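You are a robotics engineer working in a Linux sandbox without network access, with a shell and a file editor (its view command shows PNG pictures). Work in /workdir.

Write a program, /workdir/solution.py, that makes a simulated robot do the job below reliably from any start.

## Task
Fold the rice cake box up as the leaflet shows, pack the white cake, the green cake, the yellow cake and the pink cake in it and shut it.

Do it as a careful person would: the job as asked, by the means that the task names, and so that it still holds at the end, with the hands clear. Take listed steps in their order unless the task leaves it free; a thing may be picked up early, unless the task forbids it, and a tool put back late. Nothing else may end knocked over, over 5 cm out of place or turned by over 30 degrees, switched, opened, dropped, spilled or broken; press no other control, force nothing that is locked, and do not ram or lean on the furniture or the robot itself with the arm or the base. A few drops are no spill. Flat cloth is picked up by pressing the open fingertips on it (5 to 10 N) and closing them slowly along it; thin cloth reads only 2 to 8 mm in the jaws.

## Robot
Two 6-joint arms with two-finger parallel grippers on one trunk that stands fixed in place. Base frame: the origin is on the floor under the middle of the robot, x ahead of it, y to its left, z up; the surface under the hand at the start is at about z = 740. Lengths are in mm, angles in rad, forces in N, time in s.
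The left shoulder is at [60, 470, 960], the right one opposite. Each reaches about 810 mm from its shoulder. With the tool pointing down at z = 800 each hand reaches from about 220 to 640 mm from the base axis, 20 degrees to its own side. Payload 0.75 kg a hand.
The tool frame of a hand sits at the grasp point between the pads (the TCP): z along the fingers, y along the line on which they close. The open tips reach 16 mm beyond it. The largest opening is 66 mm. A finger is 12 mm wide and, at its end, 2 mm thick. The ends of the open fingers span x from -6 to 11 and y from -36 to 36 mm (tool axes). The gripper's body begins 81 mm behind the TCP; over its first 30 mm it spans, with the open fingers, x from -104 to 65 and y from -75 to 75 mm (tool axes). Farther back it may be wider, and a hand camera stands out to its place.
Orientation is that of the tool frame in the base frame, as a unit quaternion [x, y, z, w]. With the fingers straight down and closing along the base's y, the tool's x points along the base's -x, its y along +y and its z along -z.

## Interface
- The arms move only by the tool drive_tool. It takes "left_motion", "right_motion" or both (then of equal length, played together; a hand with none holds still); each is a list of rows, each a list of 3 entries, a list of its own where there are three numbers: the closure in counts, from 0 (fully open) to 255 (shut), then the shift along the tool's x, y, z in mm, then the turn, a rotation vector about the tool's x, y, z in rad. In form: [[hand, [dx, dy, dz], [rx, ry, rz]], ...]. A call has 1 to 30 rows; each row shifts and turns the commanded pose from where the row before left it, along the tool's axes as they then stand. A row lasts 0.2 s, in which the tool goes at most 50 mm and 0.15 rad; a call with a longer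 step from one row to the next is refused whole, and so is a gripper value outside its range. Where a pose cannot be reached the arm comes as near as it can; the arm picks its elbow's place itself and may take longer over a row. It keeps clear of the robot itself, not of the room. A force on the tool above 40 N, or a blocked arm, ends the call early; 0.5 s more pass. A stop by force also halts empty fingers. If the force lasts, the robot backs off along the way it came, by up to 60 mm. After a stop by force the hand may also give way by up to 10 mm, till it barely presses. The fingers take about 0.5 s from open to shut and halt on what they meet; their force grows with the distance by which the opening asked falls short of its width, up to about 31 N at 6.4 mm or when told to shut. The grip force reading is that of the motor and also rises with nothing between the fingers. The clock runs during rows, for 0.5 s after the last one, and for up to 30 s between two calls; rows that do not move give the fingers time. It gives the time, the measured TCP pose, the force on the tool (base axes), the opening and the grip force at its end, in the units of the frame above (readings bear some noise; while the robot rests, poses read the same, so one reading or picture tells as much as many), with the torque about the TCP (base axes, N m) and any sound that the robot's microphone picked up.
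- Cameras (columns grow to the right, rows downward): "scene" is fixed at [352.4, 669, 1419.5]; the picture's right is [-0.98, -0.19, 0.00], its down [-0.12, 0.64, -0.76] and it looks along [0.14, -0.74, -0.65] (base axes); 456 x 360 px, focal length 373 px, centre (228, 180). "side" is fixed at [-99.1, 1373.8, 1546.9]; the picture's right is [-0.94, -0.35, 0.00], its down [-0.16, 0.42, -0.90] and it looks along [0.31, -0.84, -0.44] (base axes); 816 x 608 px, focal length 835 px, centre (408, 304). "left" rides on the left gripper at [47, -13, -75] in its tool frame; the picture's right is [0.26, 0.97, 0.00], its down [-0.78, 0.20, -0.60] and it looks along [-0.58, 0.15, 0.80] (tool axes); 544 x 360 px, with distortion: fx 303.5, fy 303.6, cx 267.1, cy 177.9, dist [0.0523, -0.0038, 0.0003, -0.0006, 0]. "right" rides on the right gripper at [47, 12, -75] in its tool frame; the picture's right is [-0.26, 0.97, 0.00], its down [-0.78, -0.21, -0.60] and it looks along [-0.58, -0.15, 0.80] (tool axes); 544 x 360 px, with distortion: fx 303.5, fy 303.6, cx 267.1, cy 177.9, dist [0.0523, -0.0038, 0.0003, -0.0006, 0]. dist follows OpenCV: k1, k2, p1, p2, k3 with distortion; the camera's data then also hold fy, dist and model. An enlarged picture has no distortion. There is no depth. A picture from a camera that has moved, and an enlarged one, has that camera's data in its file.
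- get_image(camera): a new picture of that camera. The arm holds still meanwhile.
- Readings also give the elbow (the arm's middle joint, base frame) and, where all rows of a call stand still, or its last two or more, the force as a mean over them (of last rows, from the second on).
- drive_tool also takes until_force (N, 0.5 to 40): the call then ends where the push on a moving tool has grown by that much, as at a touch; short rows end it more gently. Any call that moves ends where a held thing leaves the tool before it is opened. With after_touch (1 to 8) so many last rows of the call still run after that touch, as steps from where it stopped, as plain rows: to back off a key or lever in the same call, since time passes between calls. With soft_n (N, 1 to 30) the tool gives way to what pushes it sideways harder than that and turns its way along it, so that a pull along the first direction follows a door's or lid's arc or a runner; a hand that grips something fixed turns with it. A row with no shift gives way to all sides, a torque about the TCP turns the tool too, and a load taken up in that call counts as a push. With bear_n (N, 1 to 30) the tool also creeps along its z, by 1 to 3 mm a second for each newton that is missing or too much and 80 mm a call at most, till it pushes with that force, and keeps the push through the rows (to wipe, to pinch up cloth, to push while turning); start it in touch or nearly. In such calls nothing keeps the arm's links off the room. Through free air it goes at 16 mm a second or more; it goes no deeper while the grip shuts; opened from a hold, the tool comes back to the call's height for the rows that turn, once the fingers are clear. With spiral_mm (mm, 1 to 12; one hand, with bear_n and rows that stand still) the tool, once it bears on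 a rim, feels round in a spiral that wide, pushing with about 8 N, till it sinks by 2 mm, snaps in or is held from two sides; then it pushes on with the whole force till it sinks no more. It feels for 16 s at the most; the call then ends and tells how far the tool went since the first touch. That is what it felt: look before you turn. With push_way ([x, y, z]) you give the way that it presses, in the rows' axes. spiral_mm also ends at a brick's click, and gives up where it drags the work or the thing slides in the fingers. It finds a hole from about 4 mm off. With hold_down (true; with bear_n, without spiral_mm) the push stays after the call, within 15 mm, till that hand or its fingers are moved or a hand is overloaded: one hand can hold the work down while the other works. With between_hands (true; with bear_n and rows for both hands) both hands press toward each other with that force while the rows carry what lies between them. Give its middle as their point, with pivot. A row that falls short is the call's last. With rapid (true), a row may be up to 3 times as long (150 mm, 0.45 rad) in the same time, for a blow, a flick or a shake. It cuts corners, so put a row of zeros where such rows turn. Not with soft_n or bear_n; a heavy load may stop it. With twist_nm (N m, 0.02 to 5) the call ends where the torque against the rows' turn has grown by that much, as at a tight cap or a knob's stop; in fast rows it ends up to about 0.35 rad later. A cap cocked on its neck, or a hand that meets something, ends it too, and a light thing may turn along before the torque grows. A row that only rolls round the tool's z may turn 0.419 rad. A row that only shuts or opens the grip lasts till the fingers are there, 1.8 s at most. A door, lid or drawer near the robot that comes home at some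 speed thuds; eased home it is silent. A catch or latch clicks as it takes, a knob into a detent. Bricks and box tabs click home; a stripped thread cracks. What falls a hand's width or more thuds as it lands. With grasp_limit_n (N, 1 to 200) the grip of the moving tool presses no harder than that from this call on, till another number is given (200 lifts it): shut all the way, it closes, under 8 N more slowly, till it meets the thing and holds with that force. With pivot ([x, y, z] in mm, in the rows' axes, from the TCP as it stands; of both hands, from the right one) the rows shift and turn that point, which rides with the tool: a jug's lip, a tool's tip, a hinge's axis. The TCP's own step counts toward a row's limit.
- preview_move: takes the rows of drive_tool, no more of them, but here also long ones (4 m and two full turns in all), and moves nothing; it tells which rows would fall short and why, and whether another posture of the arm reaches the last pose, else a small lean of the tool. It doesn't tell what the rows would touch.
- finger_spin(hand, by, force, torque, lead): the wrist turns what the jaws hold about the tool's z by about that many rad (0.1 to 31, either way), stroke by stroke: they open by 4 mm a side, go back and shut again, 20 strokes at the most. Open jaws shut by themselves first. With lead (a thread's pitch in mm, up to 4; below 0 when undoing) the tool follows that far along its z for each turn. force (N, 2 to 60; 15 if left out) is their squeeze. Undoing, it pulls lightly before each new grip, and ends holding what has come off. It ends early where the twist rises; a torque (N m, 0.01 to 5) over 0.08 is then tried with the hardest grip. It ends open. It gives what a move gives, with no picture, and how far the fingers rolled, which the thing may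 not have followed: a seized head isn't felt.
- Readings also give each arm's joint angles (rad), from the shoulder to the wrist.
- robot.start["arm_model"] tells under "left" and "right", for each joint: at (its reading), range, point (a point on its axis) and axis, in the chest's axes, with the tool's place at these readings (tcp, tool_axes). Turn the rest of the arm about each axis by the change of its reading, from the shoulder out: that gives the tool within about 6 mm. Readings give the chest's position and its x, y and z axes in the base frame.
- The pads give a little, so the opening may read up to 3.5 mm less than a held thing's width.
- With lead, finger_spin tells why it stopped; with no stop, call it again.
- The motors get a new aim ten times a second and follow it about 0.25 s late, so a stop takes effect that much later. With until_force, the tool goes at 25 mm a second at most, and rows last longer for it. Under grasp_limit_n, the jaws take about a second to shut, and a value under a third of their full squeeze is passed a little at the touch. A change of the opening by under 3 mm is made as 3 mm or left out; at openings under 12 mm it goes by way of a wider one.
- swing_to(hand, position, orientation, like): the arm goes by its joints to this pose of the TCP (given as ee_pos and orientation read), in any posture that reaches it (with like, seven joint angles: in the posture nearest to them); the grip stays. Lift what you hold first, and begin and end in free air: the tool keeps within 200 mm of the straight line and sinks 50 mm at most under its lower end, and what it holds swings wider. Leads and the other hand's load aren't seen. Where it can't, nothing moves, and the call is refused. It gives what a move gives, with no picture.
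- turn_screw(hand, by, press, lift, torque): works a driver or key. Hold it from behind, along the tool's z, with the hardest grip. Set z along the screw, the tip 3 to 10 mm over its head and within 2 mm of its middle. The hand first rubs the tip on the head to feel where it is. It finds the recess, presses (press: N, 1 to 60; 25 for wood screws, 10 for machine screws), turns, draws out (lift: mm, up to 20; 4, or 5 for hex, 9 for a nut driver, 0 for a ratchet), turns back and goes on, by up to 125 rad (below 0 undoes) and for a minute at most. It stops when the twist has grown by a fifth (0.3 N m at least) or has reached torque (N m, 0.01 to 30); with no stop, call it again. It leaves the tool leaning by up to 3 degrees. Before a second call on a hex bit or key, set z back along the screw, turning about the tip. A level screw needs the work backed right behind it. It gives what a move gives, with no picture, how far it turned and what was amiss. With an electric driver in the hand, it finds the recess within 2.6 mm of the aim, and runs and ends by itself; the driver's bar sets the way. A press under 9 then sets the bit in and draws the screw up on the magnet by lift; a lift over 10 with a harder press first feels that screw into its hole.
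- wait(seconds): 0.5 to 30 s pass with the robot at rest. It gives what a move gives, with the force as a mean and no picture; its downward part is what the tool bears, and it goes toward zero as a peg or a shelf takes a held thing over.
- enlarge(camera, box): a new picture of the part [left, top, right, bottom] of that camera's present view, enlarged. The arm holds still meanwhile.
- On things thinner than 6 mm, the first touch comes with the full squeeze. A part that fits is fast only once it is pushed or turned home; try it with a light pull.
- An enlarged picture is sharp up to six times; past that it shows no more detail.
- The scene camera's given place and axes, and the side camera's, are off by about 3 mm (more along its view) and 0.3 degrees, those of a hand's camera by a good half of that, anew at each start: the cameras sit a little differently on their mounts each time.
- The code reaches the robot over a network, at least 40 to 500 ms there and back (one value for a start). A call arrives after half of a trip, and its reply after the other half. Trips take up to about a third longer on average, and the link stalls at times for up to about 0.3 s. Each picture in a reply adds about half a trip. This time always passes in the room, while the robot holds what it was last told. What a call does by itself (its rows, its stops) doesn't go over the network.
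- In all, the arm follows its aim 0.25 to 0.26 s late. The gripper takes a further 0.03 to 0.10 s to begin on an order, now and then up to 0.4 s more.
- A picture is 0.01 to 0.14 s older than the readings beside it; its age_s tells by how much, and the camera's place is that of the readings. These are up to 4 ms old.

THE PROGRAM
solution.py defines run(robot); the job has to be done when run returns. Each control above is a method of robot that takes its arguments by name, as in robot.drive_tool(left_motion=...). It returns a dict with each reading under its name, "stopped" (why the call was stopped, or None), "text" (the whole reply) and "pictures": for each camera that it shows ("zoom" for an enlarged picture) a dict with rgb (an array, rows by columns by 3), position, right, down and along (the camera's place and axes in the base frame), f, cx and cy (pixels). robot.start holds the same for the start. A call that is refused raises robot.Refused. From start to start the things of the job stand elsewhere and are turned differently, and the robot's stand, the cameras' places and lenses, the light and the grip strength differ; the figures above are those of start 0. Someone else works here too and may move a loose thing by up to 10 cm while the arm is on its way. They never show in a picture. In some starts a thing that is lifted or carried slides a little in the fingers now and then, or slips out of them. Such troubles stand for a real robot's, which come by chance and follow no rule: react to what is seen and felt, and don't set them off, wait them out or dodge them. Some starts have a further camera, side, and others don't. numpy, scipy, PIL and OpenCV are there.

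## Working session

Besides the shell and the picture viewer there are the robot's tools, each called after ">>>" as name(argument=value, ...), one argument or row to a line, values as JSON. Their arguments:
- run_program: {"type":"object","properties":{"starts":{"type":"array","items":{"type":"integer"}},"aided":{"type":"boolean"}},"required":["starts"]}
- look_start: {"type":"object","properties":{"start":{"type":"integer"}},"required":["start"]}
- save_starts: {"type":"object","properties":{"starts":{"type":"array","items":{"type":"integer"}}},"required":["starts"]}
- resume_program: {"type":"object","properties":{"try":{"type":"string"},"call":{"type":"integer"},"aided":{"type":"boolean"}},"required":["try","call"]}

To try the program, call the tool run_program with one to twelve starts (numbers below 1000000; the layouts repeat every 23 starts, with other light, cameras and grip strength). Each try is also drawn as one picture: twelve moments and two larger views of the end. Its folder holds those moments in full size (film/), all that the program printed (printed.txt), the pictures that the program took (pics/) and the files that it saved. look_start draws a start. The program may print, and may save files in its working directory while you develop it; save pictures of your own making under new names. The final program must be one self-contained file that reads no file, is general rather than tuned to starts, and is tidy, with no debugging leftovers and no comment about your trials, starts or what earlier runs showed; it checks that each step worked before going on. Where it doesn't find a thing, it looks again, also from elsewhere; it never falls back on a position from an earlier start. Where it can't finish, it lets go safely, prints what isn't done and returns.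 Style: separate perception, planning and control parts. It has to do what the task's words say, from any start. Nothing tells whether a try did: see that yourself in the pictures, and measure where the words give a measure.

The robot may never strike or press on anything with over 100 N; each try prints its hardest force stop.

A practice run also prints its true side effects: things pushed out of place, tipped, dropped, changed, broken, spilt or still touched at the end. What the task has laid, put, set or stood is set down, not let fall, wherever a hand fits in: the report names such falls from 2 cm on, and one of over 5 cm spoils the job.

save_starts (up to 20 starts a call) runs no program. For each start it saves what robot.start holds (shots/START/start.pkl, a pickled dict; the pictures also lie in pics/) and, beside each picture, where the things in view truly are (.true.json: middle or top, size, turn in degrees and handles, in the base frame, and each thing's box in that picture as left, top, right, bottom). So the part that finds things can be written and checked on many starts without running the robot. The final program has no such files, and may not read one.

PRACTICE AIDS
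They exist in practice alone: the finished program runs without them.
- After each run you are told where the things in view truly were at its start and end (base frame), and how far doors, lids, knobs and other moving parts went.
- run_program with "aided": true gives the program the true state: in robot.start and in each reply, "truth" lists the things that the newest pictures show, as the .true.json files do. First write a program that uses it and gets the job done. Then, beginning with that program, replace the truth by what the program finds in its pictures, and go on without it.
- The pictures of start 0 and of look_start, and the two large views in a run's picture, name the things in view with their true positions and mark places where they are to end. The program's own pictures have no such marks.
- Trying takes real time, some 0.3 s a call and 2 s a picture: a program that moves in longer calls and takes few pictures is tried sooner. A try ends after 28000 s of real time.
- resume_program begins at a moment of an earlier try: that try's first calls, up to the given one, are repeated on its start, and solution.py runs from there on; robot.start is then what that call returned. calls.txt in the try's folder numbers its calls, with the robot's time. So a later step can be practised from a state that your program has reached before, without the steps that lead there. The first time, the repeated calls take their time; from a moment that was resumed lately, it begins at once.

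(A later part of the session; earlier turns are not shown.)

```bash
cd /workdir; cat src/p2_perception.py
```

```text
# ======================================================================================
# Perception
# ======================================================================================

LIT = 3.9
Fit = namedtuple("Fit", "state covariance agree seen")
Match = namedtuple("Match", "panel local normal target reach noise weight")


class Cake(namedtuple("Cake", "x y yaw floor score")):
    @property
    def frame(self):
        return frame(turn(UP, self.yaw), (self.x, self.y, self.floor))


class Picture:
    """A camera picture as redness, blueness and brightness, all on a log scale."""

    def __init__(self, name, data, q=None):
        self.name, self.q = name, q
        self.focal = vec(data["f"], data.get("fy", data["f"]))
        self.centre = vec(data["cx"], data["cy"]) - 0.5
        self.distortion = data.get("dist", np.zeros(5))
        R = np.column_stack([data["right"], data["down"], data["along"]])
        self.nominal = self.pose = frame(Rotation.from_matrix(R).as_matrix(), data["position"])
        rgb = cv2.GaussianBlur(data["rgb"].astype("f4"), (0, 0), 0.7) + 12
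        self.colour = np.log(np.dstack([rgb[..., 0] / rgb[..., 1], rgb[..., 2] / rgb[..., 1], rgb.mean(axis=2)]))
        self.size = vec(*rgb.shape[1::-1])

    @property
    def eye(self):
        return self.pose[:3, 3]

    def project(self, points):
        """Pixels of the points; those behind or far beside the lens land outside the picture."""
        p = (points - self.eye) @ self.pose[:3, :3]
        depth = np.maximum(p[..., 2], 1e-3)
        x, y = np.clip(p[..., 0] / depth, -3, 3), np.clip(p[..., 1] / depth, -3, 3)
        r2 = np.minimum(x * x + y * y, 4)
        k1, k2, p1, p2, _ = self.distortion
        gain = 1 + k1 * r2 + k2 * r2 * r2
        return self.centre + self.focal * np.stack([x * gain + 2 * p1 * x * y + p2 * (r2 + 2 * x * x),
                                                    y * gain + p1 * (r2 + 2 * y * y) + 2 * p2 * x * y], axis=-1)

    def covers(self, pixels, border=4):
        return np.all((pixels > border) & (pixels < self.size - 1 - border), axis=-1)

    def shadow(self, points, z):
        """Where the rays through the points meet the level z."""
        rays = points - self.eye
        return (self.eye + rays * ((z - self.eye[2]) / np.minimum(rays[:, 2], -1e-3))[:, None])[:, :2]

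    def from_above(self, image, centre, half, step, z):
        """The image laid onto the level z, on a grid of 2 * half + 1 cells indexed by x and y."""
        x, y = np.meshgrid(*(c + step * np.arange(-half, half + 1) for c in centre[:2]), indexing="ij")
        return sample(image, self.project(np.dstack([x, y, np.full(x.shape, z)])))


def sample(image, pixels):
    """The image at a two-dimensional array of pixels, zero outside it."""
    return cv2.remap(image.astype("f4", copy=False), pixels.astype("f4"), None, cv2.INTER_LINEAR)


def block(start, size=6):
    return slice(start, start + size)


class Tracker:
    """Kalman filter over the box's pose, its hinge angles and the errors of the cameras and arms.

    It is fed with the box's edges as the pictures show them. Each arm has errors in its joint
    readings, its camera mount and its foot, and a small one that changes with the posture.
    """

    BOX, ANGLES = block(0), block(6, 14)
    FIXED = {"scene": block(20), "side": block(26)}
    OFFSET, MOUNT, FOOT, LOCAL = ({"left": block(32 + i), "right": block(56 + i)} for i in (0, 6, 12, 18))
    LOCAL_SPREAD = vec(1.2, 1.2, 1.2, 0.005, 0.005, 0.005)

    def __init__(self, arms):
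        self.arms, self.postures = arms, {}
        self.state, spread = np.zeros(80), np.full(80, 0.002)
        spread[self.BOX] = 30, 30, 0.2, 0.001, 0.001, 0.2
        for part in self.FIXED.values():
            spread[part] = 3, 3, 4, 0.005, 0.005, 0.005
        for hand in HANDS:
            spread[self.OFFSET[hand]] = 0.02, 0.015, 0.02, 0.05, 0.04, 0.05
            spread[self.MOUNT[hand]] = 1.3, 1.3, 1.3, 0.003, 0.003, 0.003
            spread[self.FOOT[hand]] = 2, 2, 2, 0.004, 0.004, 0.002
            spread[self.LOCAL[hand]] = self.LOCAL_SPREAD
        self.covariance = np.diag(spread ** 2)

    @property
    def box(self):
        x = self.state
        return frame(rotation([x[3], x[4], 0]) @ rotation([0, 0, x[5]]), x[:3] + TABLE * UP)

    @property
    def angles(self):
        return dict(zip(HINGES, np.degrees(self.state[self.ANGLES])))

    @property
    def frames(self):
        return panel_frames(self.box, self.angles)

    def assume(self, index, value, spread):
        self.covariance[index, :] = self.covariance[:, index] = 0
        self.state[index], self.covariance[index, index] = value, spread ** 2

    def assume_place(self, place, mm, degrees):
        self.assume(0, place[0], mm)
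        self.assume(1, place[1], mm)
        self.assume(5, np.radians(place[2]), np.radians(degrees))

    def assume_angle(self, name, angle, spread):
        self.assume(self.ANGLES.start + HINGES.index(name), np.radians(angle), np.radians(spread))

    def loosen(self, mm, degrees):
        """Allows for the box having shifted and turned, and for its raised panels having given a little."""
        spread = np.zeros(len(self.state))
        spread[[0, 1, 5]] = mm, mm, np.radians(degrees)
        spread[self.ANGLES] = np.radians(1.5) * (np.abs(self.state[self.ANGLES]) > np.radians(2))
        self.covariance += np.diag(spread ** 2)

    def note_posture(self, hand, q):
        """Forgets the arm's posture-bound error as far as the posture has changed."""
        moved = np.linalg.norm((q - self.postures.get(hand, q)) * vec(1.5, 1.5, 1.5, 0.7, 0.7, 0.7))
        kept, part = np.exp(-moved / 0.7), self.LOCAL[hand]
        self.state[part] *= kept
        self.covariance[part, :] *= kept
        self.covariance[:, part] *= kept
        self.covariance[part, part] += np.diag(self.LOCAL_SPREAD ** 2 * (1 - kept ** 2))
        self.postures[hand] = q

    def foot(self, hand):
        x = self.state[self.FOOT[hand]]
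        return frame(np.eye(3), x[:3]) @ about(rotation(x[3:]), self.arms[hand].shoulder)

    def tool(self, hand, q):
        """Where the tool truly is at these joint readings."""
        offset, local = self.state[self.OFFSET[hand]], self.state[self.LOCAL[hand]]
        return self.foot(hand) @ self.arms[hand].forward(q + offset) @ nudge(local)

    def readings(self, hand, tool, bend):
        """The joint readings at which the tool truly is there, or as near as it can come."""
        arm = self.arms[hand]
        T = inverse(self.foot(hand)) @ tool @ inverse(nudge(self.state[self.LOCAL[hand]]))
        q = wrap(arm.solve(T[:3, 3], T[:3, :3], bend)[0] - self.state[self.OFFSET[hand]])
        return np.clip(q, arm.limits[:, 0] + 0.02, arm.limits[:, 1] - 0.02)

    def place(self, picture):
        """Corrects the picture's camera pose; gives the camera's twist for each state entry."""
        moves, name = np.zeros((len(self.state), 6)), picture.name
        if name in self.FIXED:
            lens = self.FIXED[name]
            picture.pose = picture.nominal @ nudge(self.state[lens])
        else:
            arm, lens, tool = self.arms[name], self.MOUNT[name], self.tool(name, picture.q)
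            picture.pose = tool @ inverse(arm.forward(picture.q)) @ picture.nominal @ nudge(self.state[lens])
            _, points, directions = arm.chain(picture.q + self.state[self.OFFSET[name]])
            moves[self.OFFSET[name]] = np.hstack([np.cross(points, directions), directions])
            moves[self.FOOT[name]] = twists(np.eye(3), arm.shoulder)
            moves[self.LOCAL[name]] = twists(tool[:3, :3], tool[:3, 3])
        moves[lens] = twists(picture.pose[:3, :3], picture.eye)
        return moves

    def jacobian(self, picture, frames, panel, points, normal):
        """The points' pixels, and how far each state entry moves them along the normals."""
        moves = -self.place(picture)
        moves[self.BOX] = twists(np.eye(3), frames[0, :3, 3])
        for row, (T, name) in enumerate(zip(frames[1:], HINGES), self.ANGLES.start):
            axis = T[:3, :3] @ PANELS[name].axis
            moves[row] = np.r_[np.cross(apply(T, PANELS[name].pivot), axis), axis]
        pixels = picture.project(points)
        slope = np.stack([dot(picture.project(points + 0.1 * d) - pixels, normal) / 0.1 for d in np.eye(3)], axis=1)
        J = np.hstack([slope, np.cross(points, slope)]) @ moves.T
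        J[:, self.ANGLES] *= MOVED_BY[panel]
        return pixels, J

    def match(self, picture, frames, limit):
        """Looks for each expected edge across itself; gives the finds and how many could be seen."""
        self.place(picture)
        edges = silhouette(picture.eye, frames)
        pixels = picture.project(edges.point)
        tangent = picture.project(edges.point + edges.along) - pixels
        scale = picture.focal[0] / np.maximum((edges.point - picture.eye) @ picture.pose[:3, 2], 1)
        usable = picture.covers(pixels) & (np.linalg.norm(tangent, axis=1) > 0.25 * scale)
        if usable.sum() < 5:
            return None, 0
        edges = Silhouette(*(a[usable] for a in edges))
        pixels, tangent, scale = pixels[usable], unit(tangent[usable]), scale[usable]
        normal = tangent[:, ::-1] * vec(-1, 1)
        normal *= np.sign(dot(normal, picture.project(edges.point + edges.across) - pixels))[:, None]
        J = self.jacobian(picture, frames, edges.panel, edges.point, normal)[1]
        reach = np.clip(3 * np.sqrt(dot(J @ self.covariance, J)) + 1.5, 2.5, limit)
        offset, strength, lit = strongest_edges(picture, pixels, tangent, normal, reach, edges.on_table)
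        noise = np.hypot(0.5, np.where(edges.on_table, 0.3, 1.2) * scale)
        weight = np.where(edges.on_table, 1, 0.5 if limit < 15 else 0.1)
        found = (edges.panel, edges.local, normal, pixels + normal * offset[:, None], reach, noise, weight)
        return Match(*(a[strength > 1] for a in found)), float(weight[lit].sum())

    def fit(self, pictures, rounds=7):
        """The update that these pictures would give; the filter itself is left as it was."""
        prior, prior_weight = self.state.copy(), np.linalg.inv(self.covariance)
        for limit in np.maximum(2.5, 50 * 0.55 ** np.arange(rounds)):
            frames = self.frames
            matches, seen = zip(*(self.match(picture, frames, limit) for picture in pictures))
            for iteration in range(3):
                weight, pull, agree = prior_weight.copy(), prior_weight @ (self.state - prior), 0.0
                frames = self.frames
                for picture, m in zip(pictures, matches):
                    if m is None or len(m.panel) < 5:
                        continue
                    points = apply_each(frames[m.panel], m.local)
                    pixels, J = self.jacobian(picture, frames, m.panel, points, m.normal)
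                    miss = dot(pixels - m.target, m.normal)
                    spread = np.maximum(m.noise, m.reach / 4 * 0.65 ** iteration)
                    trust = 0.5 * m.weight / (1 + (miss / spread) ** 2) ** 2 / spread ** 2
                    weight += (J.T * trust) @ J
                    pull += (J.T * trust) @ miss
                    agree += m.weight[np.abs(miss) < 1.5 * m.noise].sum()
                self.state = self.state - np.linalg.solve(weight, pull)
        covariance = np.linalg.inv(weight)
        state, self.state = self.state, prior
        return Fit(state, (covariance + covariance.T) / 2, agree, sum(seen))

    def update(self, pictures, guesses=({},)):
        """Takes in the pictures if the box is where it is expected.

        Each guess maps hinges to an angle and its spread; the one that fits best is taken.
        """
        state, covariance = self.state, self.covariance

        def fitted(guess, moved=None):
            self.state, self.covariance = state.copy(), covariance.copy()
            if moved:
                self.assume_place((*moved.state[:2], np.degrees(moved.state[5])), 3, 1.5)
            for name, (angle, spread) in guess.items():
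                self.assume_angle(name, angle, spread)
            return self.fit(pictures)

        def merit(fit):
            return fit.agree - 0.4 * fit.seen

        best = max(map(fitted, guesses), key=merit)
        if np.linalg.norm((best.state - state)[[0, 1, 5]] * (1, 1, 150)) > 9:
            best = max(best, *(fitted(guess, best) for guess in guesses), key=merit)
        good = best.agree >= max(25, 0.45 * best.seen)
        self.state, self.covariance = best[:2] if good else (state, covariance)
        for picture in pictures:
            self.place(picture)
        return good


def strongest_edges(picture, pixels, tangent, normal, reach, on_table):
    """Offset and strength of the best edge along each normal, and whether the place is lit.

    Card is redder than the table; against other card only its brightness differs.
    """
    width = 3 if reach.max() > 6 else 2
    offsets = np.arange(-np.ceil(reach.max()) - width, np.ceil(reach.max()) + width + 0.1)
    lines = pixels[:, None] + normal[:, None] * offsets[None, :, None]
    profile = sum(sample(picture.colour, lines + tangent[:, None] * side) for side in (-2, 0, 2)) / 3
    sums = np.cumsum(np.pad(profile, ((0, 0), (1, 0), (0, 0))), axis=1)
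    at = np.arange(width, len(offsets) - width)
    offsets = offsets[at]
    inner, outer = (sums[:, at] - sums[:, at - width]) / width, (sums[:, at + width + 1] - sums[:, at + 1]) / width
    lit = (inner[..., 2] > LIT) & (outer[..., 2] > LIT) & picture.covers(lines[:, at], width)
    step = inner - outer
    strength = lit * np.where(on_table[:, None], step[..., 0] / 0.05, np.abs(step[..., 2]) / 0.08)
    nearness = (1 - 0.35 * np.abs(offsets) / reach[:, None]) * (np.abs(offsets) <= reach[:, None])
    best, rows = np.argmax(np.minimum(strength, 3 + 0.1 * strength) * nearness, axis=1), np.arange(len(pixels))
    for _ in range(3):
        best = np.clip(best, 1, len(offsets) - 2)
        before, here, after = (strength[rows, best + i] for i in (-1, 0, 1))
        peak = offsets[best] + np.clip(0.5 * (after - before) / np.maximum(2 * here - before - after, 1e-6), -1, 1)
        best = best + np.argmax([before, here + 1e-6, after], axis=0) - 1
    return peak, here, lit[:, len(offsets) // 2]


def search_box(pictures, angles, centre, reach, headings, step=4.0):
    """The place within reach of centre where the box's outline best fits the pictures."""
    size, cells = int(350 / step), int(reach / step)
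    slopes = []
    for picture in pictures:
        colour = picture.from_above(picture.colour, centre, size + cells, step, TABLE)
        lit = ndimage.binary_erosion(colour[..., 2] > LIT, iterations=2)
        slope = -np.dstack(np.gradient(cv2.GaussianBlur(colour[..., 0], (0, 0), 0.8))) * lit[..., None]
        slope /= np.maximum(np.linalg.norm(slope, axis=2, keepdims=True), 0.03)
        slopes.append(cv2.GaussianBlur(slope.astype("f4"), (0, 0), 0.8))
    finds = []
    for heading in headings:
        frames, score = panel_frames(on_table(*centre[:2], heading), angles), 0
        for picture, slope in zip(pictures, slopes):
            edges = silhouette(picture.eye, frames)
            at, ahead, out = (picture.shadow(edges.point + d, TABLE) for d in (0, edges.along, edges.across))
            normal = unit(ahead - at)[:, ::-1] * vec(-1, 1)
            normal *= np.sign(dot(normal, out - at))[:, None]
            cell = np.round((at - centre[:2]) / step).astype(int) + size
            keep = edges.on_table & np.all((cell >= 0) & (cell <= 2 * size), axis=1)
            template = np.zeros((2 * size + 1, 2 * size + 1, 2), "f4")
            np.add.at(template, tuple(cell[keep].T), normal[keep])
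            score = score + cv2.matchTemplate(slope, template, cv2.TM_CCORR)
        cell = vec(*np.unravel_index(score.argmax(), score.shape))
        finds.append((score.max(), *(centre[:2] + (cell - cells) * step), heading))
    return vec(*max(finds)[1:])


def table_colour(picture, frames):
    """The colour of the table round the box, or None where too little of it shows."""
    edges = silhouette(picture.eye, frames)
    pixels = picture.project((edges.point + 15 * edges.across)[edges.on_table])
    pixels = pixels[picture.covers(pixels)].astype(int)
    colours = picture.colour[pixels[:, 1], pixels[:, 0]]
    colours = colours[colours[:, 2] > LIT + 0.4]
    return np.median(colours, axis=0) if len(colours) >= 50 else None


def bare_table(picture, table):
    """The pixels that show the table."""
    red, blue, light = np.moveaxis(cv2.GaussianBlur(picture.colour, (0, 0), 1.0) - table, 2, 0)
    mask = ((np.abs(red) < 0.04) & (np.abs(blue) < 0.055) & (light > -0.6) & (light < 0.3)).astype("u1")
    mask = cv2.morphologyEx(mask, cv2.MORPH_OPEN, np.ones((5, 5), "u1"))
    return cv2.morphologyEx(mask, cv2.MORPH_CLOSE, np.ones((3, 3), "u1"))


def cake_evidence(picture, table, name):
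    """+1 where a pixel has the cake's colour, -1 where it has not, 0 where it is too dark to tell."""
    red, blue, _ = np.moveaxis(picture.colour - table, 2, 0)
    member = {
        "white": (blue > 0.025) & (red > 0.0) & (red < 0.19) & (red < 0.06 + 2 * blue),
        "green": (blue < -0.13) & (red < 0.07),
        "yellow": (red > 0.09) & (blue < -0.06 - 1.3 * red),
        "pink": (red > 0.21) & (blue > 0.05) & (red < 0.25 + 2.2 * blue),
    }[name]
    lit = picture.colour[..., 2] > (LIT + 0.4 if name == "white" else LIT)
    return np.where(member, 1.0, -1.0) * lit


def cake_template(picture, centre, yaw, top, step, size):
    """A cake's outline as the camera sees it at the level of its top: +1 within, -1 round it."""
    radius = 4.0
    corners = np.array(list(itertools.product((-0.5, 0.5), (-0.5, 0.5), (-1, 0))))
    corners = corners * (vec(*CAKE_SIZE) - 2 * radius) - radius * UP
    points = picture.shadow(corners @ turn(UP, yaw).T + vec(*centre[:2], top), top)
    hull = cv2.convexHull(np.round(((points - centre[:2]) / step + size)[:, ::-1] * 16).clip(-1e5, 1e5).astype("i4"))
    outside = cv2.fillConvexPoly(np.ones((2 * size + 1, 2 * size + 1), "u1"), hull, 0, shift=4)
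    depth = radius - (cv2.distanceTransform(outside, cv2.DIST_L2, 5) + 0.5 * outside) * step
    within, around = depth > 0, (depth <= 0) & (depth > -12)
    return (within / within.sum() - around / max(around.sum(), 1)).astype("f4") / 2


def search_cake(views, name, centre, floor, reach, step, yaws):
    """The cake's best place near centre in views of (picture, table colour); its score is 1 at most."""
    size, cells, top = int(80 / step), int(reach / step), floor + CAKE_SIZE[2]
    maps = [picture.from_above(cake_evidence(picture, table, name), centre, size + cells, step, top)
            for picture, table in views]
    finds = []
    for yaw in yaws:
        scores = np.array([
            cv2.matchTemplate(evidence, cake_template(picture, centre, yaw, top, step, size), cv2.TM_CCORR)
            for (picture, _), evidence in zip(views, maps)])
        cell = np.unravel_index(scores.sum(axis=0).argmax(), scores.shape[1:])
        each = scores[:, cell[0], cell[1]]
        finds.append((each.sum(), Cake(*(centre[:2] + (vec(*cell) - cells) * step), yaw, floor, each.max())))
    return max(finds)[1]


class Room:
    """The obstacles on the table: whatever no picture shows to be clear, and the robot's stand."""

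    CORNER, CELL, SHAPE = vec(0, -700, TABLE), 10.0, (95, 140, 40)
    EDGE = 210.0

    def __init__(self):
        self.cells = self.CORNER + self.CELL * np.moveaxis(np.indices(self.SHAPE, "f4"), 0, -1)
        self.heights = np.zeros(self.SHAPE[:2])
        self.measure([])

    def carve(self, views, frames, cakes):
        """Finds the height of every place from views of (picture, table colour) of the flat blank."""
        levels = self.cells[:, :, ::2]
        clear = np.zeros(levels.shape[:3], bool)
        for picture, table in views:
            pixels = picture.project(levels).reshape(len(levels), -1, 2)
            clear |= (sample(bare_table(picture, table), pixels) > 0.9).reshape(clear.shape)
        heights = np.where(clear.any(axis=2), clear.argmax(axis=2), levels.shape[2]) * 2 * self.CELL
        ground = self.cells[:, :, 0]
        from_blank = apply(inverse(frames[0]), ground.reshape(-1, 3))
        blank = sum(in_polygon(panel.outline, from_blank) for panel in PANELS.values()).reshape(heights.shape)
        heights[ndimage.binary_dilation(blank) | (ground[..., 0] < self.EDGE)] = 0
        heights *= ndimage.binary_opening(heights > 0, np.ones((3, 3)))
        board = np.linalg.norm(ground[..., :2] - np.mean([cake[:2] for cake in cakes], axis=0), axis=2) < 185
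        self.heights = np.where(board, np.minimum(heights, BOARD_THICKNESS + 8), heights)
        self.measure(cakes)

    def measure(self, cakes):
        """Works out the distance from every cell to the nearest obstacle."""
        solid = self.cells[..., 2] < TABLE + self.heights[..., None]
        solid |= np.all((self.cells >= STAND_LOW - 4) & (self.cells <= STAND_HIGH), axis=-1)
        for cake in cakes:
            near = np.linalg.norm(self.cells[..., :2] - cake[:2], axis=-1) < 32
            solid |= near & (self.cells[..., 2] < cake.floor + CAKE_SIZE[2])
        self.distance = ndimage.distance_transform_edt(~solid, sampling=self.CELL).astype("f4")

    def clearance(self, points):
        cells = np.moveaxis((points - self.CORNER) / self.CELL, -1, 0)
        return ndimage.map_coordinates(self.distance, cells, order=1, mode="nearest") - 2

    def raised(self, x, y):
        return self.heights[tuple(np.round((vec(x, y) - self.CORNER[:2]) / self.CELL).astype(int))] > 0


class Eyes:
    """Takes pictures and finds the box and the cakes in them."""

    def __init__(self, link, tracker):
        self.link, self.tracker = link, tracker
        start = link.reading["pictures"]
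        self.fixed = {name: Picture(name, start[name]) for name in Tracker.FIXED if name in start}
        self.mounts = {hand: inverse(tracker.arms[hand].forward(link.joints(hand))) @ Picture(hand, start[hand]).pose
                       for hand in HANDS}
        self.table = {}

    def picture(self, name, centre=None, half=300.0):
        """A new picture; a fixed camera's is enlarged round centre, if that is given."""
        if name in self.fixed and centre is not None:
            whole = self.fixed[name]
            depth = max((centre - whole.eye) @ whole.pose[:3, 2], 1)
            extent = whole.size * min(0.5, whole.focal[0] * half / depth / whole.size[0])
            middle = np.clip(whole.project(centre), extent, whole.size - extent)
            box = [int(round(v)) for v in (*(middle - extent), *(middle + extent))]
            picture = Picture(name, self.link.call("enlarge", camera=name, box=box)["pictures"]["zoom"])
        else:
            picture = Picture(name, self.link.call("get_image", camera=name)["pictures"][name])
        if name in HANDS:
            picture.q = self.link.joints(name)
            self.tracker.note_posture(name, picture.q)
        self.tracker.place(picture)
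        return picture

    def pictures(self, names, half=300.0):
        centre = edge_points(self.tracker.frames).mean(axis=0)
        return [self.picture(name, centre, half) for name in names]

    def track(self, pictures, guesses=({},)):
        """Follows the box into these pictures; tells whether it was found."""
        if not self.tracker.update(pictures, guesses):
            return False
        for picture in pictures:
            colour = table_colour(picture, self.tracker.frames)
            if colour is not None:
                self.table.setdefault(picture.name, []).append(colour)
        return True

    def search(self, pictures, centre, reach, headings, guesses=({},)):
        """Finds the box anew; tells whether it was found."""
        before = place_of(self.tracker.box)
        angles = {**self.tracker.angles, **{name: angle for name, (angle, _) in guesses[0].items()}}
        self.tracker.assume_place(search_box(pictures, angles, centre, reach, headings), 6, 2)
        found = self.track(pictures, guesses)
        if not found:
            self.tracker.assume_place(before, 10, 4)
        return found

    def views(self, pictures):
        """The pictures whose camera's table colour is known, each with that colour."""
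        for picture in pictures:
            self.tracker.place(picture)
        return [(p, np.median(self.table[p.name], axis=0)) for p in pictures if p.name in self.table]

    def find_cake(self, name, pictures, centre, reach, floor_at):
        """The cake within reach of centre, or None; floor_at(x, y) tells what it would lie on."""
        views, centre = self.views(pictures), vec(*centre[:2])
        cake = search_cake(views, name, centre, floor_at(*centre), reach, 3.0, (0, 30, 60))
        for reach, step, yaws in ((24, 2.0, np.arange(-45, 45, 9)), (6, 1.0, np.arange(-9, 10, 3))):
            cake = search_cake(views, name, vec(*cake[:2]), floor_at(*cake[:2]), reach, step, cake.yaw + yaws)
        return cake if cake.score > 0.5 else None
```

```bash
cd /workdir; cat src/p3_planning.py
```

```text
# ======================================================================================
# Planning: the ways to work the box, in its own frame
# ======================================================================================

Aim = namedtuple("Aim", "tip R gap load", defaults=(OPEN, np.zeros(6)))
Aim.__doc__ = "The middle between the fingertips, the tool's axes, the opening asked and the wrench to exert."


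def pressing(force, at=np.zeros(3)):
    """The wrench of a downward force that acts this far from the middle between the fingertips."""
    return np.r_[-force * UP, np.cross(at, -force * UP)]


def carried(aim, T):
    R = T[:3, :3]
    return Aim(apply(T, aim.tip), R @ aim.R, aim.gap, np.r_[R @ aim.load[:3], R @ aim.load[3:]])


def shifted(aim, shift):
    return aim._replace(tip=aim.tip + shift)


def backed(aim, distance):
    return shifted(aim, -distance * aim.R[:, 2])


def flipped(R, flip):
    return R * vec(flip, flip, 1)


def aim_of(tool):
    return Aim(apply(tool, TIP), tool[:3, :3])


def tool_of(aim, flip=1):
    return frame(flipped(aim.R, flip), aim.tip - aim.R @ TIP)


def ray(angle):
    """A direction in the u-z plane, counted from the front upwards."""
    return vec(-cosd(angle), sind(angle))


class Crease:
    """A spot on a panel's crease, the way from there to the panel's edge, and how far that is."""

    def __init__(self, panel, u, v, out, width):
        self.panel, self.hinge, self.out, self.width = panel, vec(u, v, CARD / 2), out, width

    def lift(self, angles):
        """How far the spot has risen with the panels that bear it."""
        parent = panel_frames(np.eye(4), angles)[NAMES.index(PANELS[self.panel].parent)]
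        return max(0.0, apply(parent, self.hinge)[2] - CARD / 2)

    def ray(self, angle):
        return cosd(angle) * self.out + sind(angle) * UP

    def tool(self, lean):
        return axes(-self.ray(90 + lean), self.ray(lean))

    def pinch(self, angle, radius, gap):
        return Aim(self.hinge + radius * self.ray(angle), self.tool(angle - 90), gap)

    def way_in(self, angle):
        """Over the standing panel, close to its edge, and round it."""
        return [self.pinch(angle, radius, 42.0) for radius in (82, 59, 26)]


def creases():
    spots = {"front": Crease("front", -78.3, 10, -U, 49.3), "flap": Crease("flap", 283.5, 0, U, 40.8)}
    for sign, word in ((1, "left"), (-1, "right")):
        side, ear, wing = word + " side", word + " back ear", word + " wing"
        spots[side] = Crease(side, 5, sign * 86.5, sign * V, 49.3)
        spots[ear] = Crease(ear, 78.2, sign * 108, U, 56.3)
        spots[ear + "'s root"] = Crease(side, 94, sign * 86.5, sign * V, 47.5)
        spots[wing] = Crease(wing, 221, sign * 82, sign * V, 41.6)
    return spots


CREASES = creases()


class Way:
    """One way of doing a task. keys holds some aims of each hand that it uses, from its approach on.

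    It suits the box's headings within these bounds, and its work no nearer to the shoulder than this.
    """

    flips = bends = (1, -1)
    headings, nearest = (-np.inf, np.inf), 0.0
    keys = {}


class Straddle(Way):
    """One finger stands on the card beside a crease while the other raises the panel by its edge.

    A fingertip barely holds on an edge that lies on the table. That will do for an ear, whose raised
    edge then gives a hold on its side. The panels of a floating lid are hooked from below instead.
    """

    SPLAY, HOOK = 4.5, 14.0
    nearest = 300.0

    @classmethod
    def ways(cls, spot, angles):
        crease = CREASES[spot]
        return [cls(hand, crease, angles[crease.panel], crease.lift(angles)) for hand in HANDS]

    def __init__(self, hand, crease, angle, lift):
        self.crease, self.angle, self.lift, width = crease, angle, lift, crease.width
        self.hooked = angle < 12 and lift > 5 and PANELS[crease.panel].parent == "lid"
        self.flat = angle < 9 and not self.hooked
        angle = self.HOOK if self.hooked else angle
        self.depth = min(16, 60 - width) if self.flat else min(width + 2, 61 - width * cosd(angle))
        self.span = self.depth + width * cosd(angle) - 7 * self.hooked
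        self.edge = max(width * sind(angle), 4)
        self.level = -3.1 if angle < 30 else 0.0
        self.wide = np.clip(self.depth - 10, 0, 10) * crease.out
        stages = ((-self.HOOK if self.hooked else -4, 66), (12, 58), (25, 45), (38, 30))
        self.keys = {hand: [self.over(lift + max(62, self.edge + 28))] + [self.aim(*stage, OPEN) for stage in stages]}

    def aim(self, lean, span, gap, press=0.0, share=1.0):
        """The hand leaning about its standing finger, which takes the press as far as share says."""
        half = span / 2 * self.crease.ray(lean)
        stand = self.crease.hinge - self.depth * self.crease.out + (CARD / 2 + 2.6 * sind(max(lean, 0))) * UP
        return Aim(stand + half, self.crease.tool(lean), gap, pressing(press, -(0.4 if lean < 0 else share) * half))

    def over(self, height):
        return shifted(self.aim(self.level, OPEN, OPEN), height * UP + self.wide)

    def hook(self, lean, span, height=1.0):
        """The hand leaning outward, with its outer fingertip this high above the table."""
        return shifted(self.aim(-lean, span, span), (height + span * sind(lean) - CARD) * UP - 2 * self.crease.out)

    def limit(self, lean):
        """The fold at which the panel's edge meets the standing finger."""
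        face = lean + self.SPLAY
        sine = (self.depth * cosd(face) - CARD / 2 * sind(face) - 1.2) / self.crease.width
        return 90 + face + np.degrees(np.arcsin(np.clip(sine, -1, 1)))

    def gap_at(self, fold, lean):
        return (self.depth * sind(fold) + CARD / 2 * (1 + cosd(fold))) / sind(fold - lean)

    def fold_at(self, gap, lean):
        out, up = gap * cosd(lean) - self.depth, CARD / 2 + gap * sind(lean)
        by_tip = np.degrees(np.arctan2(up, out) + np.arcsin(min(1, CARD / 2 / np.hypot(out, up))))
        if by_tip > 90 + lean + self.SPLAY:
            return min(by_tip, self.limit(lean))
        cosine = (gap - self.depth * cosd(lean)) / self.crease.width
        return lean + self.SPLAY + np.degrees(np.arccos(np.clip(cosine, -1, 1)))


def front_is_up(angles):
    """Whether the inner wall stands upright inside the front wall."""
    return angles["front"] > 80 and angles["front"] + angles["top"] + angles["inner"] > 255


def spring_back(fold):
    """Where a panel comes to rest after this fold."""
    return max(0.0, 0.61 * (fold - 17))


class EarRoll(Way):
    """The hand pinches an ear from above and rolls it round its crease."""

    @classmethod
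    def ways(cls, name, angles):
        return [cls(hand, name, angles) for hand in HANDS]

    def __init__(self, hand, name, angles):
        ear, side = PANELS[name], 1 if name.startswith("left") else -1
        wall = panel_frames(np.eye(4), angles)[NAMES.index(ear.parent)]
        self.hinge = apply(wall, ear.pivot + side * 116.5 * V)
        self.up, self.out, self.inward = side * wall[:3, 1], np.sign(ear.pivot[0]) * wall[:3, 0], wall[:3, 2]
        self.angle = angles[name]
        self.keys = {hand: [self.aim(self.angle, 36.0, 48)] + [self.aim(a) for a in np.linspace(self.angle, 165, 5)]}

    def aim(self, angle, gap=0.0, height=0.0):
        along, across = (cosd(a) * self.out + sind(a) * self.inward for a in (angle, angle + 90))
        return Aim(self.hinge + 45 * along + height * self.up, axes(-self.up, across), gap)


class FrontRoll(Way):
    """The left hand holds the box by its left wall while the right rolls the front wall up and over."""

    flips, headings = (1,), (15, 50)
    WALL = CREASES["left side"]
    FOOT, TOP, INNER = vec(-81.8, 1.5), vec(-81.8, 50.5), vec(-74.7, 50.5)

    @classmethod
    def ways(cls, angles):
        return [cls(angles["left side"])]

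    def __init__(self, wall_angle):
        self.way_in = self.WALL.way_in(wall_angle)
        self.over = self.lifter((-198, 70))
        self.keys = {"left": self.way_in + [self.hold(0), self.hold(8)],
                     "right": [self.over, self.lifter((-190, 9)), self.raising(49), *self.curling()[3::4],
                               self.entering()[0], self.entering()[4], self.clamp(0), backed(self.clamp(-2), 70)]}

    def hold(self, tilt):
        """The left hand's aim with the front of the box raised by this angle."""
        return carried(self.WALL.pinch(90, 26, 0.0), about(turn(V, tilt), vec(81.5, 0, 0)))

    @staticmethod
    def jaws(point, lean, gap, finger, pitch, v):
        """The right hand with the tip of its front (-1) or back (+1) finger at this point of the u-z plane."""
        across = vec(cosd(lean), 0, sind(lean))
        along = vec(sind(lean), 0, -cosd(lean)) * cosd(pitch) + V * sind(pitch)
        tip = vec(point[0], v, point[1] + 5.5 * sind(pitch))
        return Aim(tip - finger * gap / 2 * across, axes(along, -across), gap)

    def lifter(self, point, lean=10.0, gap=OPEN):
        return self.jaws(point, lean, gap, -1, 17, -42)

    def tucker(self, point, lean, gap, press=0.0):
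        return self.jaws(point + vec(3, 0), lean, gap, 1, 21, -45)._replace(load=pressing(press))

    def raising(self, angle):
        """The edge of the three front panels rides on the front finger."""
        lean, gap = np.interp(angle, (31, 61), (10, 24)), np.interp(angle, (37, 61), (OPEN, 46))
        edge = self.FOOT + 105 * ray(angle) + CARD / 2 * ray(angle - 90)
        return self.lifter(edge - (30 - angle / 25) * ray(85.5 - lean), lean, gap)

    def curling(self):
        """The front finger goes round the three creases, one after the other."""
        points = [self.FOOT + 78 * ray(a) for a in (70, 78, 86, 94)]
        points += [self.TOP + r * ray(a) for a, r in ((120, 31), (135, 33), (150, 36), (165, 39))]
        points += [self.INNER + r * ray(a) for a, r in ((180, 34), (195, 35), (205, 36))]
        return [self.lifter(point, 24, 46.0) for point in points]

    def leaving(self):
        points = (-42, 52), (-50, 68), (-75, 80), (-110, 76), (-145, 72), (-150, 115)
        return [self.lifter(point, 24, 46.0) for point in points]

    def entering(self):
        """The back finger pushes the curled panels over and comes to lie on the inner wall."""
        stages = (((-145, 118), 22, 50), ((-145, 72), 22, 50), ((-110, 74), 23, 56), ((-82, 77), 25, 60),
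                  ((-58, 75), 25, 60), ((-44, 64), 25, 62))
        return [self.tucker(*stage) for stage in stages] + [self.tucking(180, 22, 0, slack=7)]

    def tucking(self, angle, lean, press, slack=2):
        """The back finger on the inner wall at this angle, the front finger just outside the front wall."""
        point = self.INNER + 39 * ray(angle) + CARD / 2 * ray(angle - 90)
        return self.tucker(point, lean, (point[0] + 83.3 + slack) / cosd(lean), press)

    def clamp(self, lean, press=0.0):
        return self.tucker((-70, 15), lean, 13.0, press)._replace(gap=0.0)


class TipBack(Way):
    """A hand takes the front wall and tips the empty box onto its back, which creases the back wall."""

    WALL = CREASES["front"]

    @classmethod
    def ways(cls, angles):
        return [cls(hand) for hand in HANDS]

    def __init__(self, hand):
        self.way_in = self.WALL.way_in(90)
        self.keys = {hand: self.way_in + [self.aim(angle) for angle in (25, 50, 75, 97)]}

    def aim(self, angle, press=0.0):
        tipped = about(turn(V, max(angle - 92, 0)), vec(130.7, 0, 0)) @ about(turn(V, min(angle, 92)), vec(81.5, 0, 1.5))
        return carried(self.WALL.pinch(90, 26, 0.0), tipped)._replace(load=pressing(press))


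class Slide(Way):
    """A hand moves the box along a route: by a wall, or else by pressing the base, which does not turn it."""

    @staticmethod
    def walls(angles):
        if front_is_up(angles):
            return ["front"]
        return [wall for wall in ("left side", "right side") if angles[wall] >= 70]

    @classmethod
    def ways(cls, moves, angles):
        return [cls(hand, wall, angles, moves) for hand in HANDS for wall in cls.walls(angles) or [None]]

    def __init__(self, hand, wall, angles, moves):
        self.wall, on_base = wall, Aim(vec(10, 0, CARD), axes(-UP, V))
        self.way_in = CREASES[wall].way_in(angles[wall]) if wall else [shifted(on_base, z * UP) for z in (80, 12, 0)]
        self.keys = {hand: self.way_in + [carried(self.way_in[-1], move) for move in moves]
                     + [carried(self.way_in[0], moves[-1])]}


GRIP_HEIGHT = 13.0
SLOTS = {"white": (36, 33.5), "green": (-21, 33.5), "yellow": (36, -33.5), "pink": (-21, -33.5)}


def cake_grip(centre, yaw, pitch):
    """Open jaws round a cake whose underside has this middle, leaning forward by pitch."""
    ahead = vec(cosd(yaw), sind(yaw), 0)
    return Aim(centre + GRIP_HEIGHT * UP, axes(ahead * sind(pitch) - UP * cosd(pitch), np.cross(UP, ahead)))


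class Pick(Way):
    """The right hand takes a cake by two opposite faces; the aims are in the cake's frame."""

    flips = bends = (1,)

    def __init__(self, yaw, pitch):
        self.pitch, self.grip = pitch, cake_grip(np.zeros(3), yaw, pitch)
        self.keys = {"right": [backed(self.grip, 70), self.grip, shifted(self.grip, 50 * UP)]}


class Place(Way):
    """The right hand sets cakes into their slots."""

    flips = bends = (1,)
    PITCHES = 13, 20, 27, 34, 41

    @classmethod
    def ways(cls, names, angles):
        return [cls(names, pitch) for pitch in cls.PITCHES[1:-1]]

    def __init__(self, names, pitch):
        self.pitch = pitch
        self.keys = {"right": [self.aim(name, height) for name in names for height in (66, 0)]}

    def aim(self, name, height, gap=0.0):
        return cake_grip(vec(*SLOTS[name], CARD + height), 0, self.pitch)._replace(gap=gap)


class Closing(Way):
    """The left hand folds the lid forward from behind; the right stops the box, then tucks the flap in."""

    flips, headings = (1,), (45, 75)
    PITCH = 50.0

    @classmethod
    def ways(cls, angles):
        return [cls(angles["back"], angles["lid"])]

    def __init__(self, back, lid):
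        self.back, self.lid = back, lid
        start = self.corner(back, lid)
        self.over, self.behind = self.pusher(start + vec(40, 90)), self.pusher(start + vec(28, 0))
        self.keys = {
            "left": [self.over, self.behind, self.raising()[-2], self.on_lid(70, 22, 44), self.on_lid(90, 84, 50),
                     self.away()[-1]],
            "right": [self.tucker(point) for point in ((-110, 100), (-87, 36), (-80, 125), (-50, 55), (-120, 150))],
        }

    @staticmethod
    def lid_point(back, lid, radius, off=CARD / 2):
        """The point of the lid's outer face at this distance from its crease, in the u-z plane."""
        turned = 180 - back - lid
        return vec(81.5, CARD / 2) + 49.2 * ray(180 - back) + radius * ray(turned) + off * ray(turned + 90)

    def flap_point(self, lid, flap, radius):
        turned = 90 - lid - flap
        return self.lid_point(90, lid, 152.8, 0) + radius * ray(turned) + CARD / 2 * ray(turned + 90)

    def corner(self, back, lid=0.0):
        """Where the upper finger's tip is while the finger's back bears the lid's far crease."""
        return self.lid_point(back, lid, 152.8) - 28 * ray(180 - self.PITCH - 24)

    def pusher(self, point, press=0.0):
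        """The open left hand with the tip of its upper finger at this point of the u-z plane."""
        across = vec(-sind(self.PITCH), 0, cosd(self.PITCH))
        along = vec(-cosd(self.PITCH), 0, -sind(self.PITCH)) * cosd(25) - V * sind(25)
        return Aim(vec(point[0], 0, point[1]) - OPEN / 2 * across, axes(along, -across), OPEN, pressing(press))

    @staticmethod
    def tucker(point, press=0.0):
        return Aim(vec(point[0], 0, point[1]), axes(vec(cosd(30), 0, -sind(30)), V), OPEN, pressing(press))

    def on_lid(self, back, lid, radius, press=0.0):
        return self.pusher(self.lid_point(back, lid, radius), press)

    def raising(self):
        stages = np.linspace((self.back, self.lid), (75, 0), 5)
        return [self.pusher(self.corner(*stage)) for stage in stages] + [self.on_lid(68, 22, 120)]

    def away(self):
        return [self.pusher(self.lid_point(90, 84, 50) + shift) for shift in ((25, 25), (100, 120))]


# ======================================================================================
# Planning: postures, room to work in, and free moves
# ======================================================================================

Posture = namedtuple("Posture", "flip bend")
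Plan = namedtuple("Plan", "margin index way postures")
TYPICAL = {**dict.fromkeys(HINGES, 0.0), "left side": 80, "right side": 80, "left wing": 60, "right wing": 60,
           "flap": 25, "back": 8}
FINGERTIP_BALLS = np.array([(0, y, 12, 4) for y in (-34, 0, 34)], float)
CAKE_BALLS = np.array([(x, y, 14, 16) for x in (-12, 12) for y in (-12, 12)], float)


def viewpoint(mount, eye, target):
    """The aim at which a hand's camera is at eye and looks at target."""
    along = unit(target - eye)
    right = unit(np.cross(along, UP))
    return aim_of(frame(np.column_stack([right, np.cross(along, right), along]), eye) @ inverse(mount))


def ball_centres(tcp, R, balls):
    return tcp[..., None, :] + balls[:, :3] @ np.swapaxes(R, -1, -2)


class Planner:
    """Judges aims by their margin: the least of the reach, joint travel and clearance to spare."""

    ENOUGH, COMFORT, AMPLE = 6.0, 10.0, 22.0
    GRID, HEADINGS = vec(14, 14, 6), (-30, 85)

    def __init__(self, tracker, room):
        self.tracker, self.room = tracker, room

    def reach(self, hand, aims, frames, posture):
        """The margin of these aims in each of the frames, and the joint angles in degrees."""
        arm, R = self.tracker.arms[hand], frames[:, None, :3, :3]
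        tools = np.array([tool_of(aim, posture.flip) for aim in aims])
        tcp, R = (R @ tools[:, :3, 3:])[..., 0] + frames[:, None, :3, 3], R @ tools[:, :3, :3]
        q, spare, forearm = arm.solve(tcp, R, posture.bend)
        q = np.degrees(np.unwrap(wrap(q - self.tracker.state[Tracker.OFFSET[hand]]), axis=1))
        low, high = np.degrees(arm.limits.T)
        travel = (np.minimum(q - low, high - q) - vec(4, 2, 4, 6, 5, 6)) * vec(2, 3, 2, 2, 2, 2)
        margin = np.minimum.reduce([travel.min(axis=2), 2 * (spare - 3), 2 * (np.abs(q[..., 4]) - 11)]).min(axis=1)
        near = margin > -10
        balls = ball_centres(tcp[near], R[near], HAND_BALLS)
        clear = self.room.clearance(balls) - HAND_BALLS[:, 3]
        clear[..., 4:] = np.minimum(clear[..., 4:], balls[..., 4:, 2] - TABLE - HAND_BALLS[4:, 3])
        clear = np.minimum(clear, np.linalg.norm(balls[..., :2] - arm.shoulder[:2], axis=-1) - 135)
        clear = np.minimum(clear.min(axis=2), self.room.clearance(forearm[near]) - 40).min(axis=1, initial=self.AMPLE)
        margin[near] = np.minimum(margin[near], clear)
        return margin, q

    def suits(self, way, frames):
        """The margin to the way's own bounds, and to the two wrists crossing each other."""
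        heading = np.degrees(np.arctan2(frames[:, 1, 0], frames[:, 0, 0]))
        spare = [2 * (heading - way.headings[0]), 2 * (way.headings[1] - heading)]
        for hand, aims in way.keys.items():
            work = frames[:, :2, :3] @ aims[1].tip + frames[:, :2, 3]
            spare.append((np.linalg.norm(work - self.tracker.arms[hand].shoulder[:2], axis=1) - way.nearest) / 2)
        if len(way.keys) == 2:
            left, right = ([backed(aim, 216).tip for aim in way.keys[hand]] @ frames[:, 1, :3].T for hand in HANDS)
            spare.append(left.min(axis=0) - right.max(axis=0) - 37)
        return np.min(spare, axis=0) + self.ENOUGH

    def leeway(self, frames):
        """The margin of the box itself, as it is now folded, to the things round it."""
        outline = edge_points(panel_frames(np.eye(4), self.tracker.angles))[::4]
        points = outline @ np.swapaxes(frames[:, :3, :3], 1, 2) + frames[:, None, :3, 3]
        return self.room.clearance(points).min(axis=1) - 8

    def margins(self, ways, frames):
        """The margin of the best way in each of the frames."""
        def best(way, hand, part):
            return np.max([self.reach(hand, way.keys[hand], part, Posture(flip, bend))[0]
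                           for flip in way.flips for bend in way.bends], axis=0)

        return np.concatenate([
            np.max([np.min([best(way, hand, part) for hand in way.keys] + [self.suits(way, part)], axis=0)
                    for way in ways], axis=0)
            for part in np.array_split(frames, len(frames) // 2000 + 1)])

    def choose(self, ways, T):
        """The best of the ways in this frame, with a posture for each of its hands."""
        plans = []
        for index, way in enumerate(ways):
            margin, strain, postures = self.suits(way, T[None])[0], 0.0, {}
            for hand, aims in way.keys.items():
                options = []
                for posture in itertools.starmap(Posture, itertools.product(way.flips, way.bends)):
                    spare, q = self.reach(hand, aims, T[None], posture)
                    cost = np.abs(q[0]).mean(axis=0) @ vec(0, 0, 0, 0.02, 0, 0.01) + 4 * (posture.bend < 0)
                    options.append((spare[0] - cost, spare[0], cost, posture))
                _, spare, cost, postures[hand] = max(options)
                margin, strain = min(margin, spare), strain + cost
            plans.append((margin - strain, Plan(margin, index, way, postures)))
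        return max(plans, key=lambda plan: plan[0])[1]

    def free_places(self):
        """A grid of places round the present one, the steps that it takes to slide the box to each, and its leeway."""
        here = place_of(self.tracker.box)
        places = here + self.GRID * (np.moveaxis(np.indices((47, 47, 51)), 0, -1) - (23, 23, 25))
        shoulders = np.array([arm.shoulder[:2] for arm in self.tracker.arms.values()])
        stretch = np.linalg.norm(places[..., None, :2] - shoulders, axis=-1).min(axis=-1)
        balance = places[..., 0] + np.minimum(0, 80 * cosd(places[..., 2]))
        start = 23, 23, 25
        free = (stretch <= max(560, stretch[start])) & (balance >= min(250, balance[start]))
        low, high = self.HEADINGS if Slide.walls(self.tracker.angles) else (here[2], here[2])
        free &= (places[..., 2] >= min(low, here[2])) & (places[..., 2] <= max(high, here[2]))
        leeway = np.zeros(free.shape)
        for k in range(free.shape[2]):
            leeway[:, :, k][free[:, :, k]] = self.leeway(on_table(*places[:, :, k][free[:, :, k]].T))
        free &= leeway >= min(4, leeway[start] - 1)
        steps, front = np.full(free.shape, np.inf), np.zeros(free.shape, bool)
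        front[start] = True
        for count in itertools.count():
            steps[front] = count
            front = ndimage.maximum_filter(front, 3) & free & np.isinf(steps)
            if not front.any():
                return places, steps, leeway

    def route(self, agenda):
        """Places to slide the box through, to where the first task and as many as may be of the next can be done."""
        places, steps, leeway = self.free_places()
        cells = np.argwhere(np.isfinite(steps))
        frames, leeway = on_table(*places[tuple(cells.T)].T), leeway[tuple(cells.T)]
        score, open_to = -0.6 * steps[tuple(cells.T)], np.arange(len(cells))
        for count, ways in enumerate(agenda):
            margin = np.minimum(self.margins(ways, frames[open_to]), leeway[open_to])
            good = margin >= (self.COMFORT if count else min(self.COMFORT, margin.max() - 2))
            open_to = open_to[good]
            score[open_to] += (8 + np.minimum(margin[good], 18)) * 0.85 ** count if count else 1000 + 2 * margin[good]
            if not good.any():
                break
        goal, start = cells[score.argmax()], np.argwhere(steps == 0)[0]
        path, length = [goal], int(steps[tuple(goal)])
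        for count in range(length - 1, -1, -1):
            options = np.argwhere(steps == count)
            options = options[np.abs(options - path[-1]).max(axis=1) <= 1]
            path.append(options[np.linalg.norm(options - start - (goal - start) * count / length, axis=1).argmin()])
        route = places[tuple(np.array(path[::-1]).T)]
        route[1:-1] = (route[:-2] + route[1:-1] + route[2:]) / 3
        return route

    def passage(self, hand, start, goal, laden):
        """Tool frames from one set of joint readings to another, raised over whatever lies between."""
        count = int(np.abs(goal - start).max() / 0.08) + 2
        tools = np.array([self.tracker.tool(hand, q) for q in np.linspace(start, goal, count)])
        balls = np.vstack([HAND_BALLS, CAKE_BALLS if laden else FINGERTIP_BALLS])
        lifts = np.arange(0, 200, 6.0)
        points = ball_centres(tools[:, :3, 3], tools[:, :3, :3], balls) + lifts[:, None, None, None] * UP
        box = cKDTree(face_points(self.tracker.frames)).query(points, distance_upper_bound=60)[0]
        clear = (np.minimum.reduce([box, self.room.clearance(points), points[..., 2] - TABLE]) - balls[:, 3]).min(axis=2)
        blocked = clear < np.minimum(12, clear.max(axis=0) - 1)
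        raised = tools.copy()
        raised[:, 2, 3] += ndimage.maximum_filter1d(((lifts + 6)[:, None] * blocked).max(axis=0), 3)
        return [*raised, tools[-1]]

    def tour(self, hand, mount, start, count):
        """High views of the blank from postures that differ as much as may be."""
        arm, side, views = self.tracker.arms[hand], 1 if hand == "left" else -1, []
        for u, azimuth, elevation, distance in itertools.product((-80, 50, 180), range(-60, 61, 30), (42, 60, 78), (290, 370)):
            target = apply(self.tracker.box, u * U)
            ahead = turn(UP, azimuth) @ unit((target - arm.shoulder) * vec(1, 1, 0))
            aim = viewpoint(mount, target + distance * (sind(elevation) * UP - cosd(elevation) * ahead), target)
            margin, q = self.reach(hand, [aim], np.eye(4)[None], Posture(1, 1))
            x, y, z = aim.tip
            if margin[0] > 14 and z > TABLE + 150 and 260 < x < 480 and side * (y - 90) > -90 and y < 430:
                views.append((np.radians(q[0, 0]), aim))
        postures, chosen = [start], []
        while views and len(chosen) < count:
            novelty = [min(np.linalg.norm((q - seen) * vec(2, 2, 2, 1, 1, 0.6)) for seen in postures) for q, _ in views]
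            q, aim = views.pop(int(np.argmax(novelty)))
            postures.append(q)
            chosen.append(aim)
        return chosen
```

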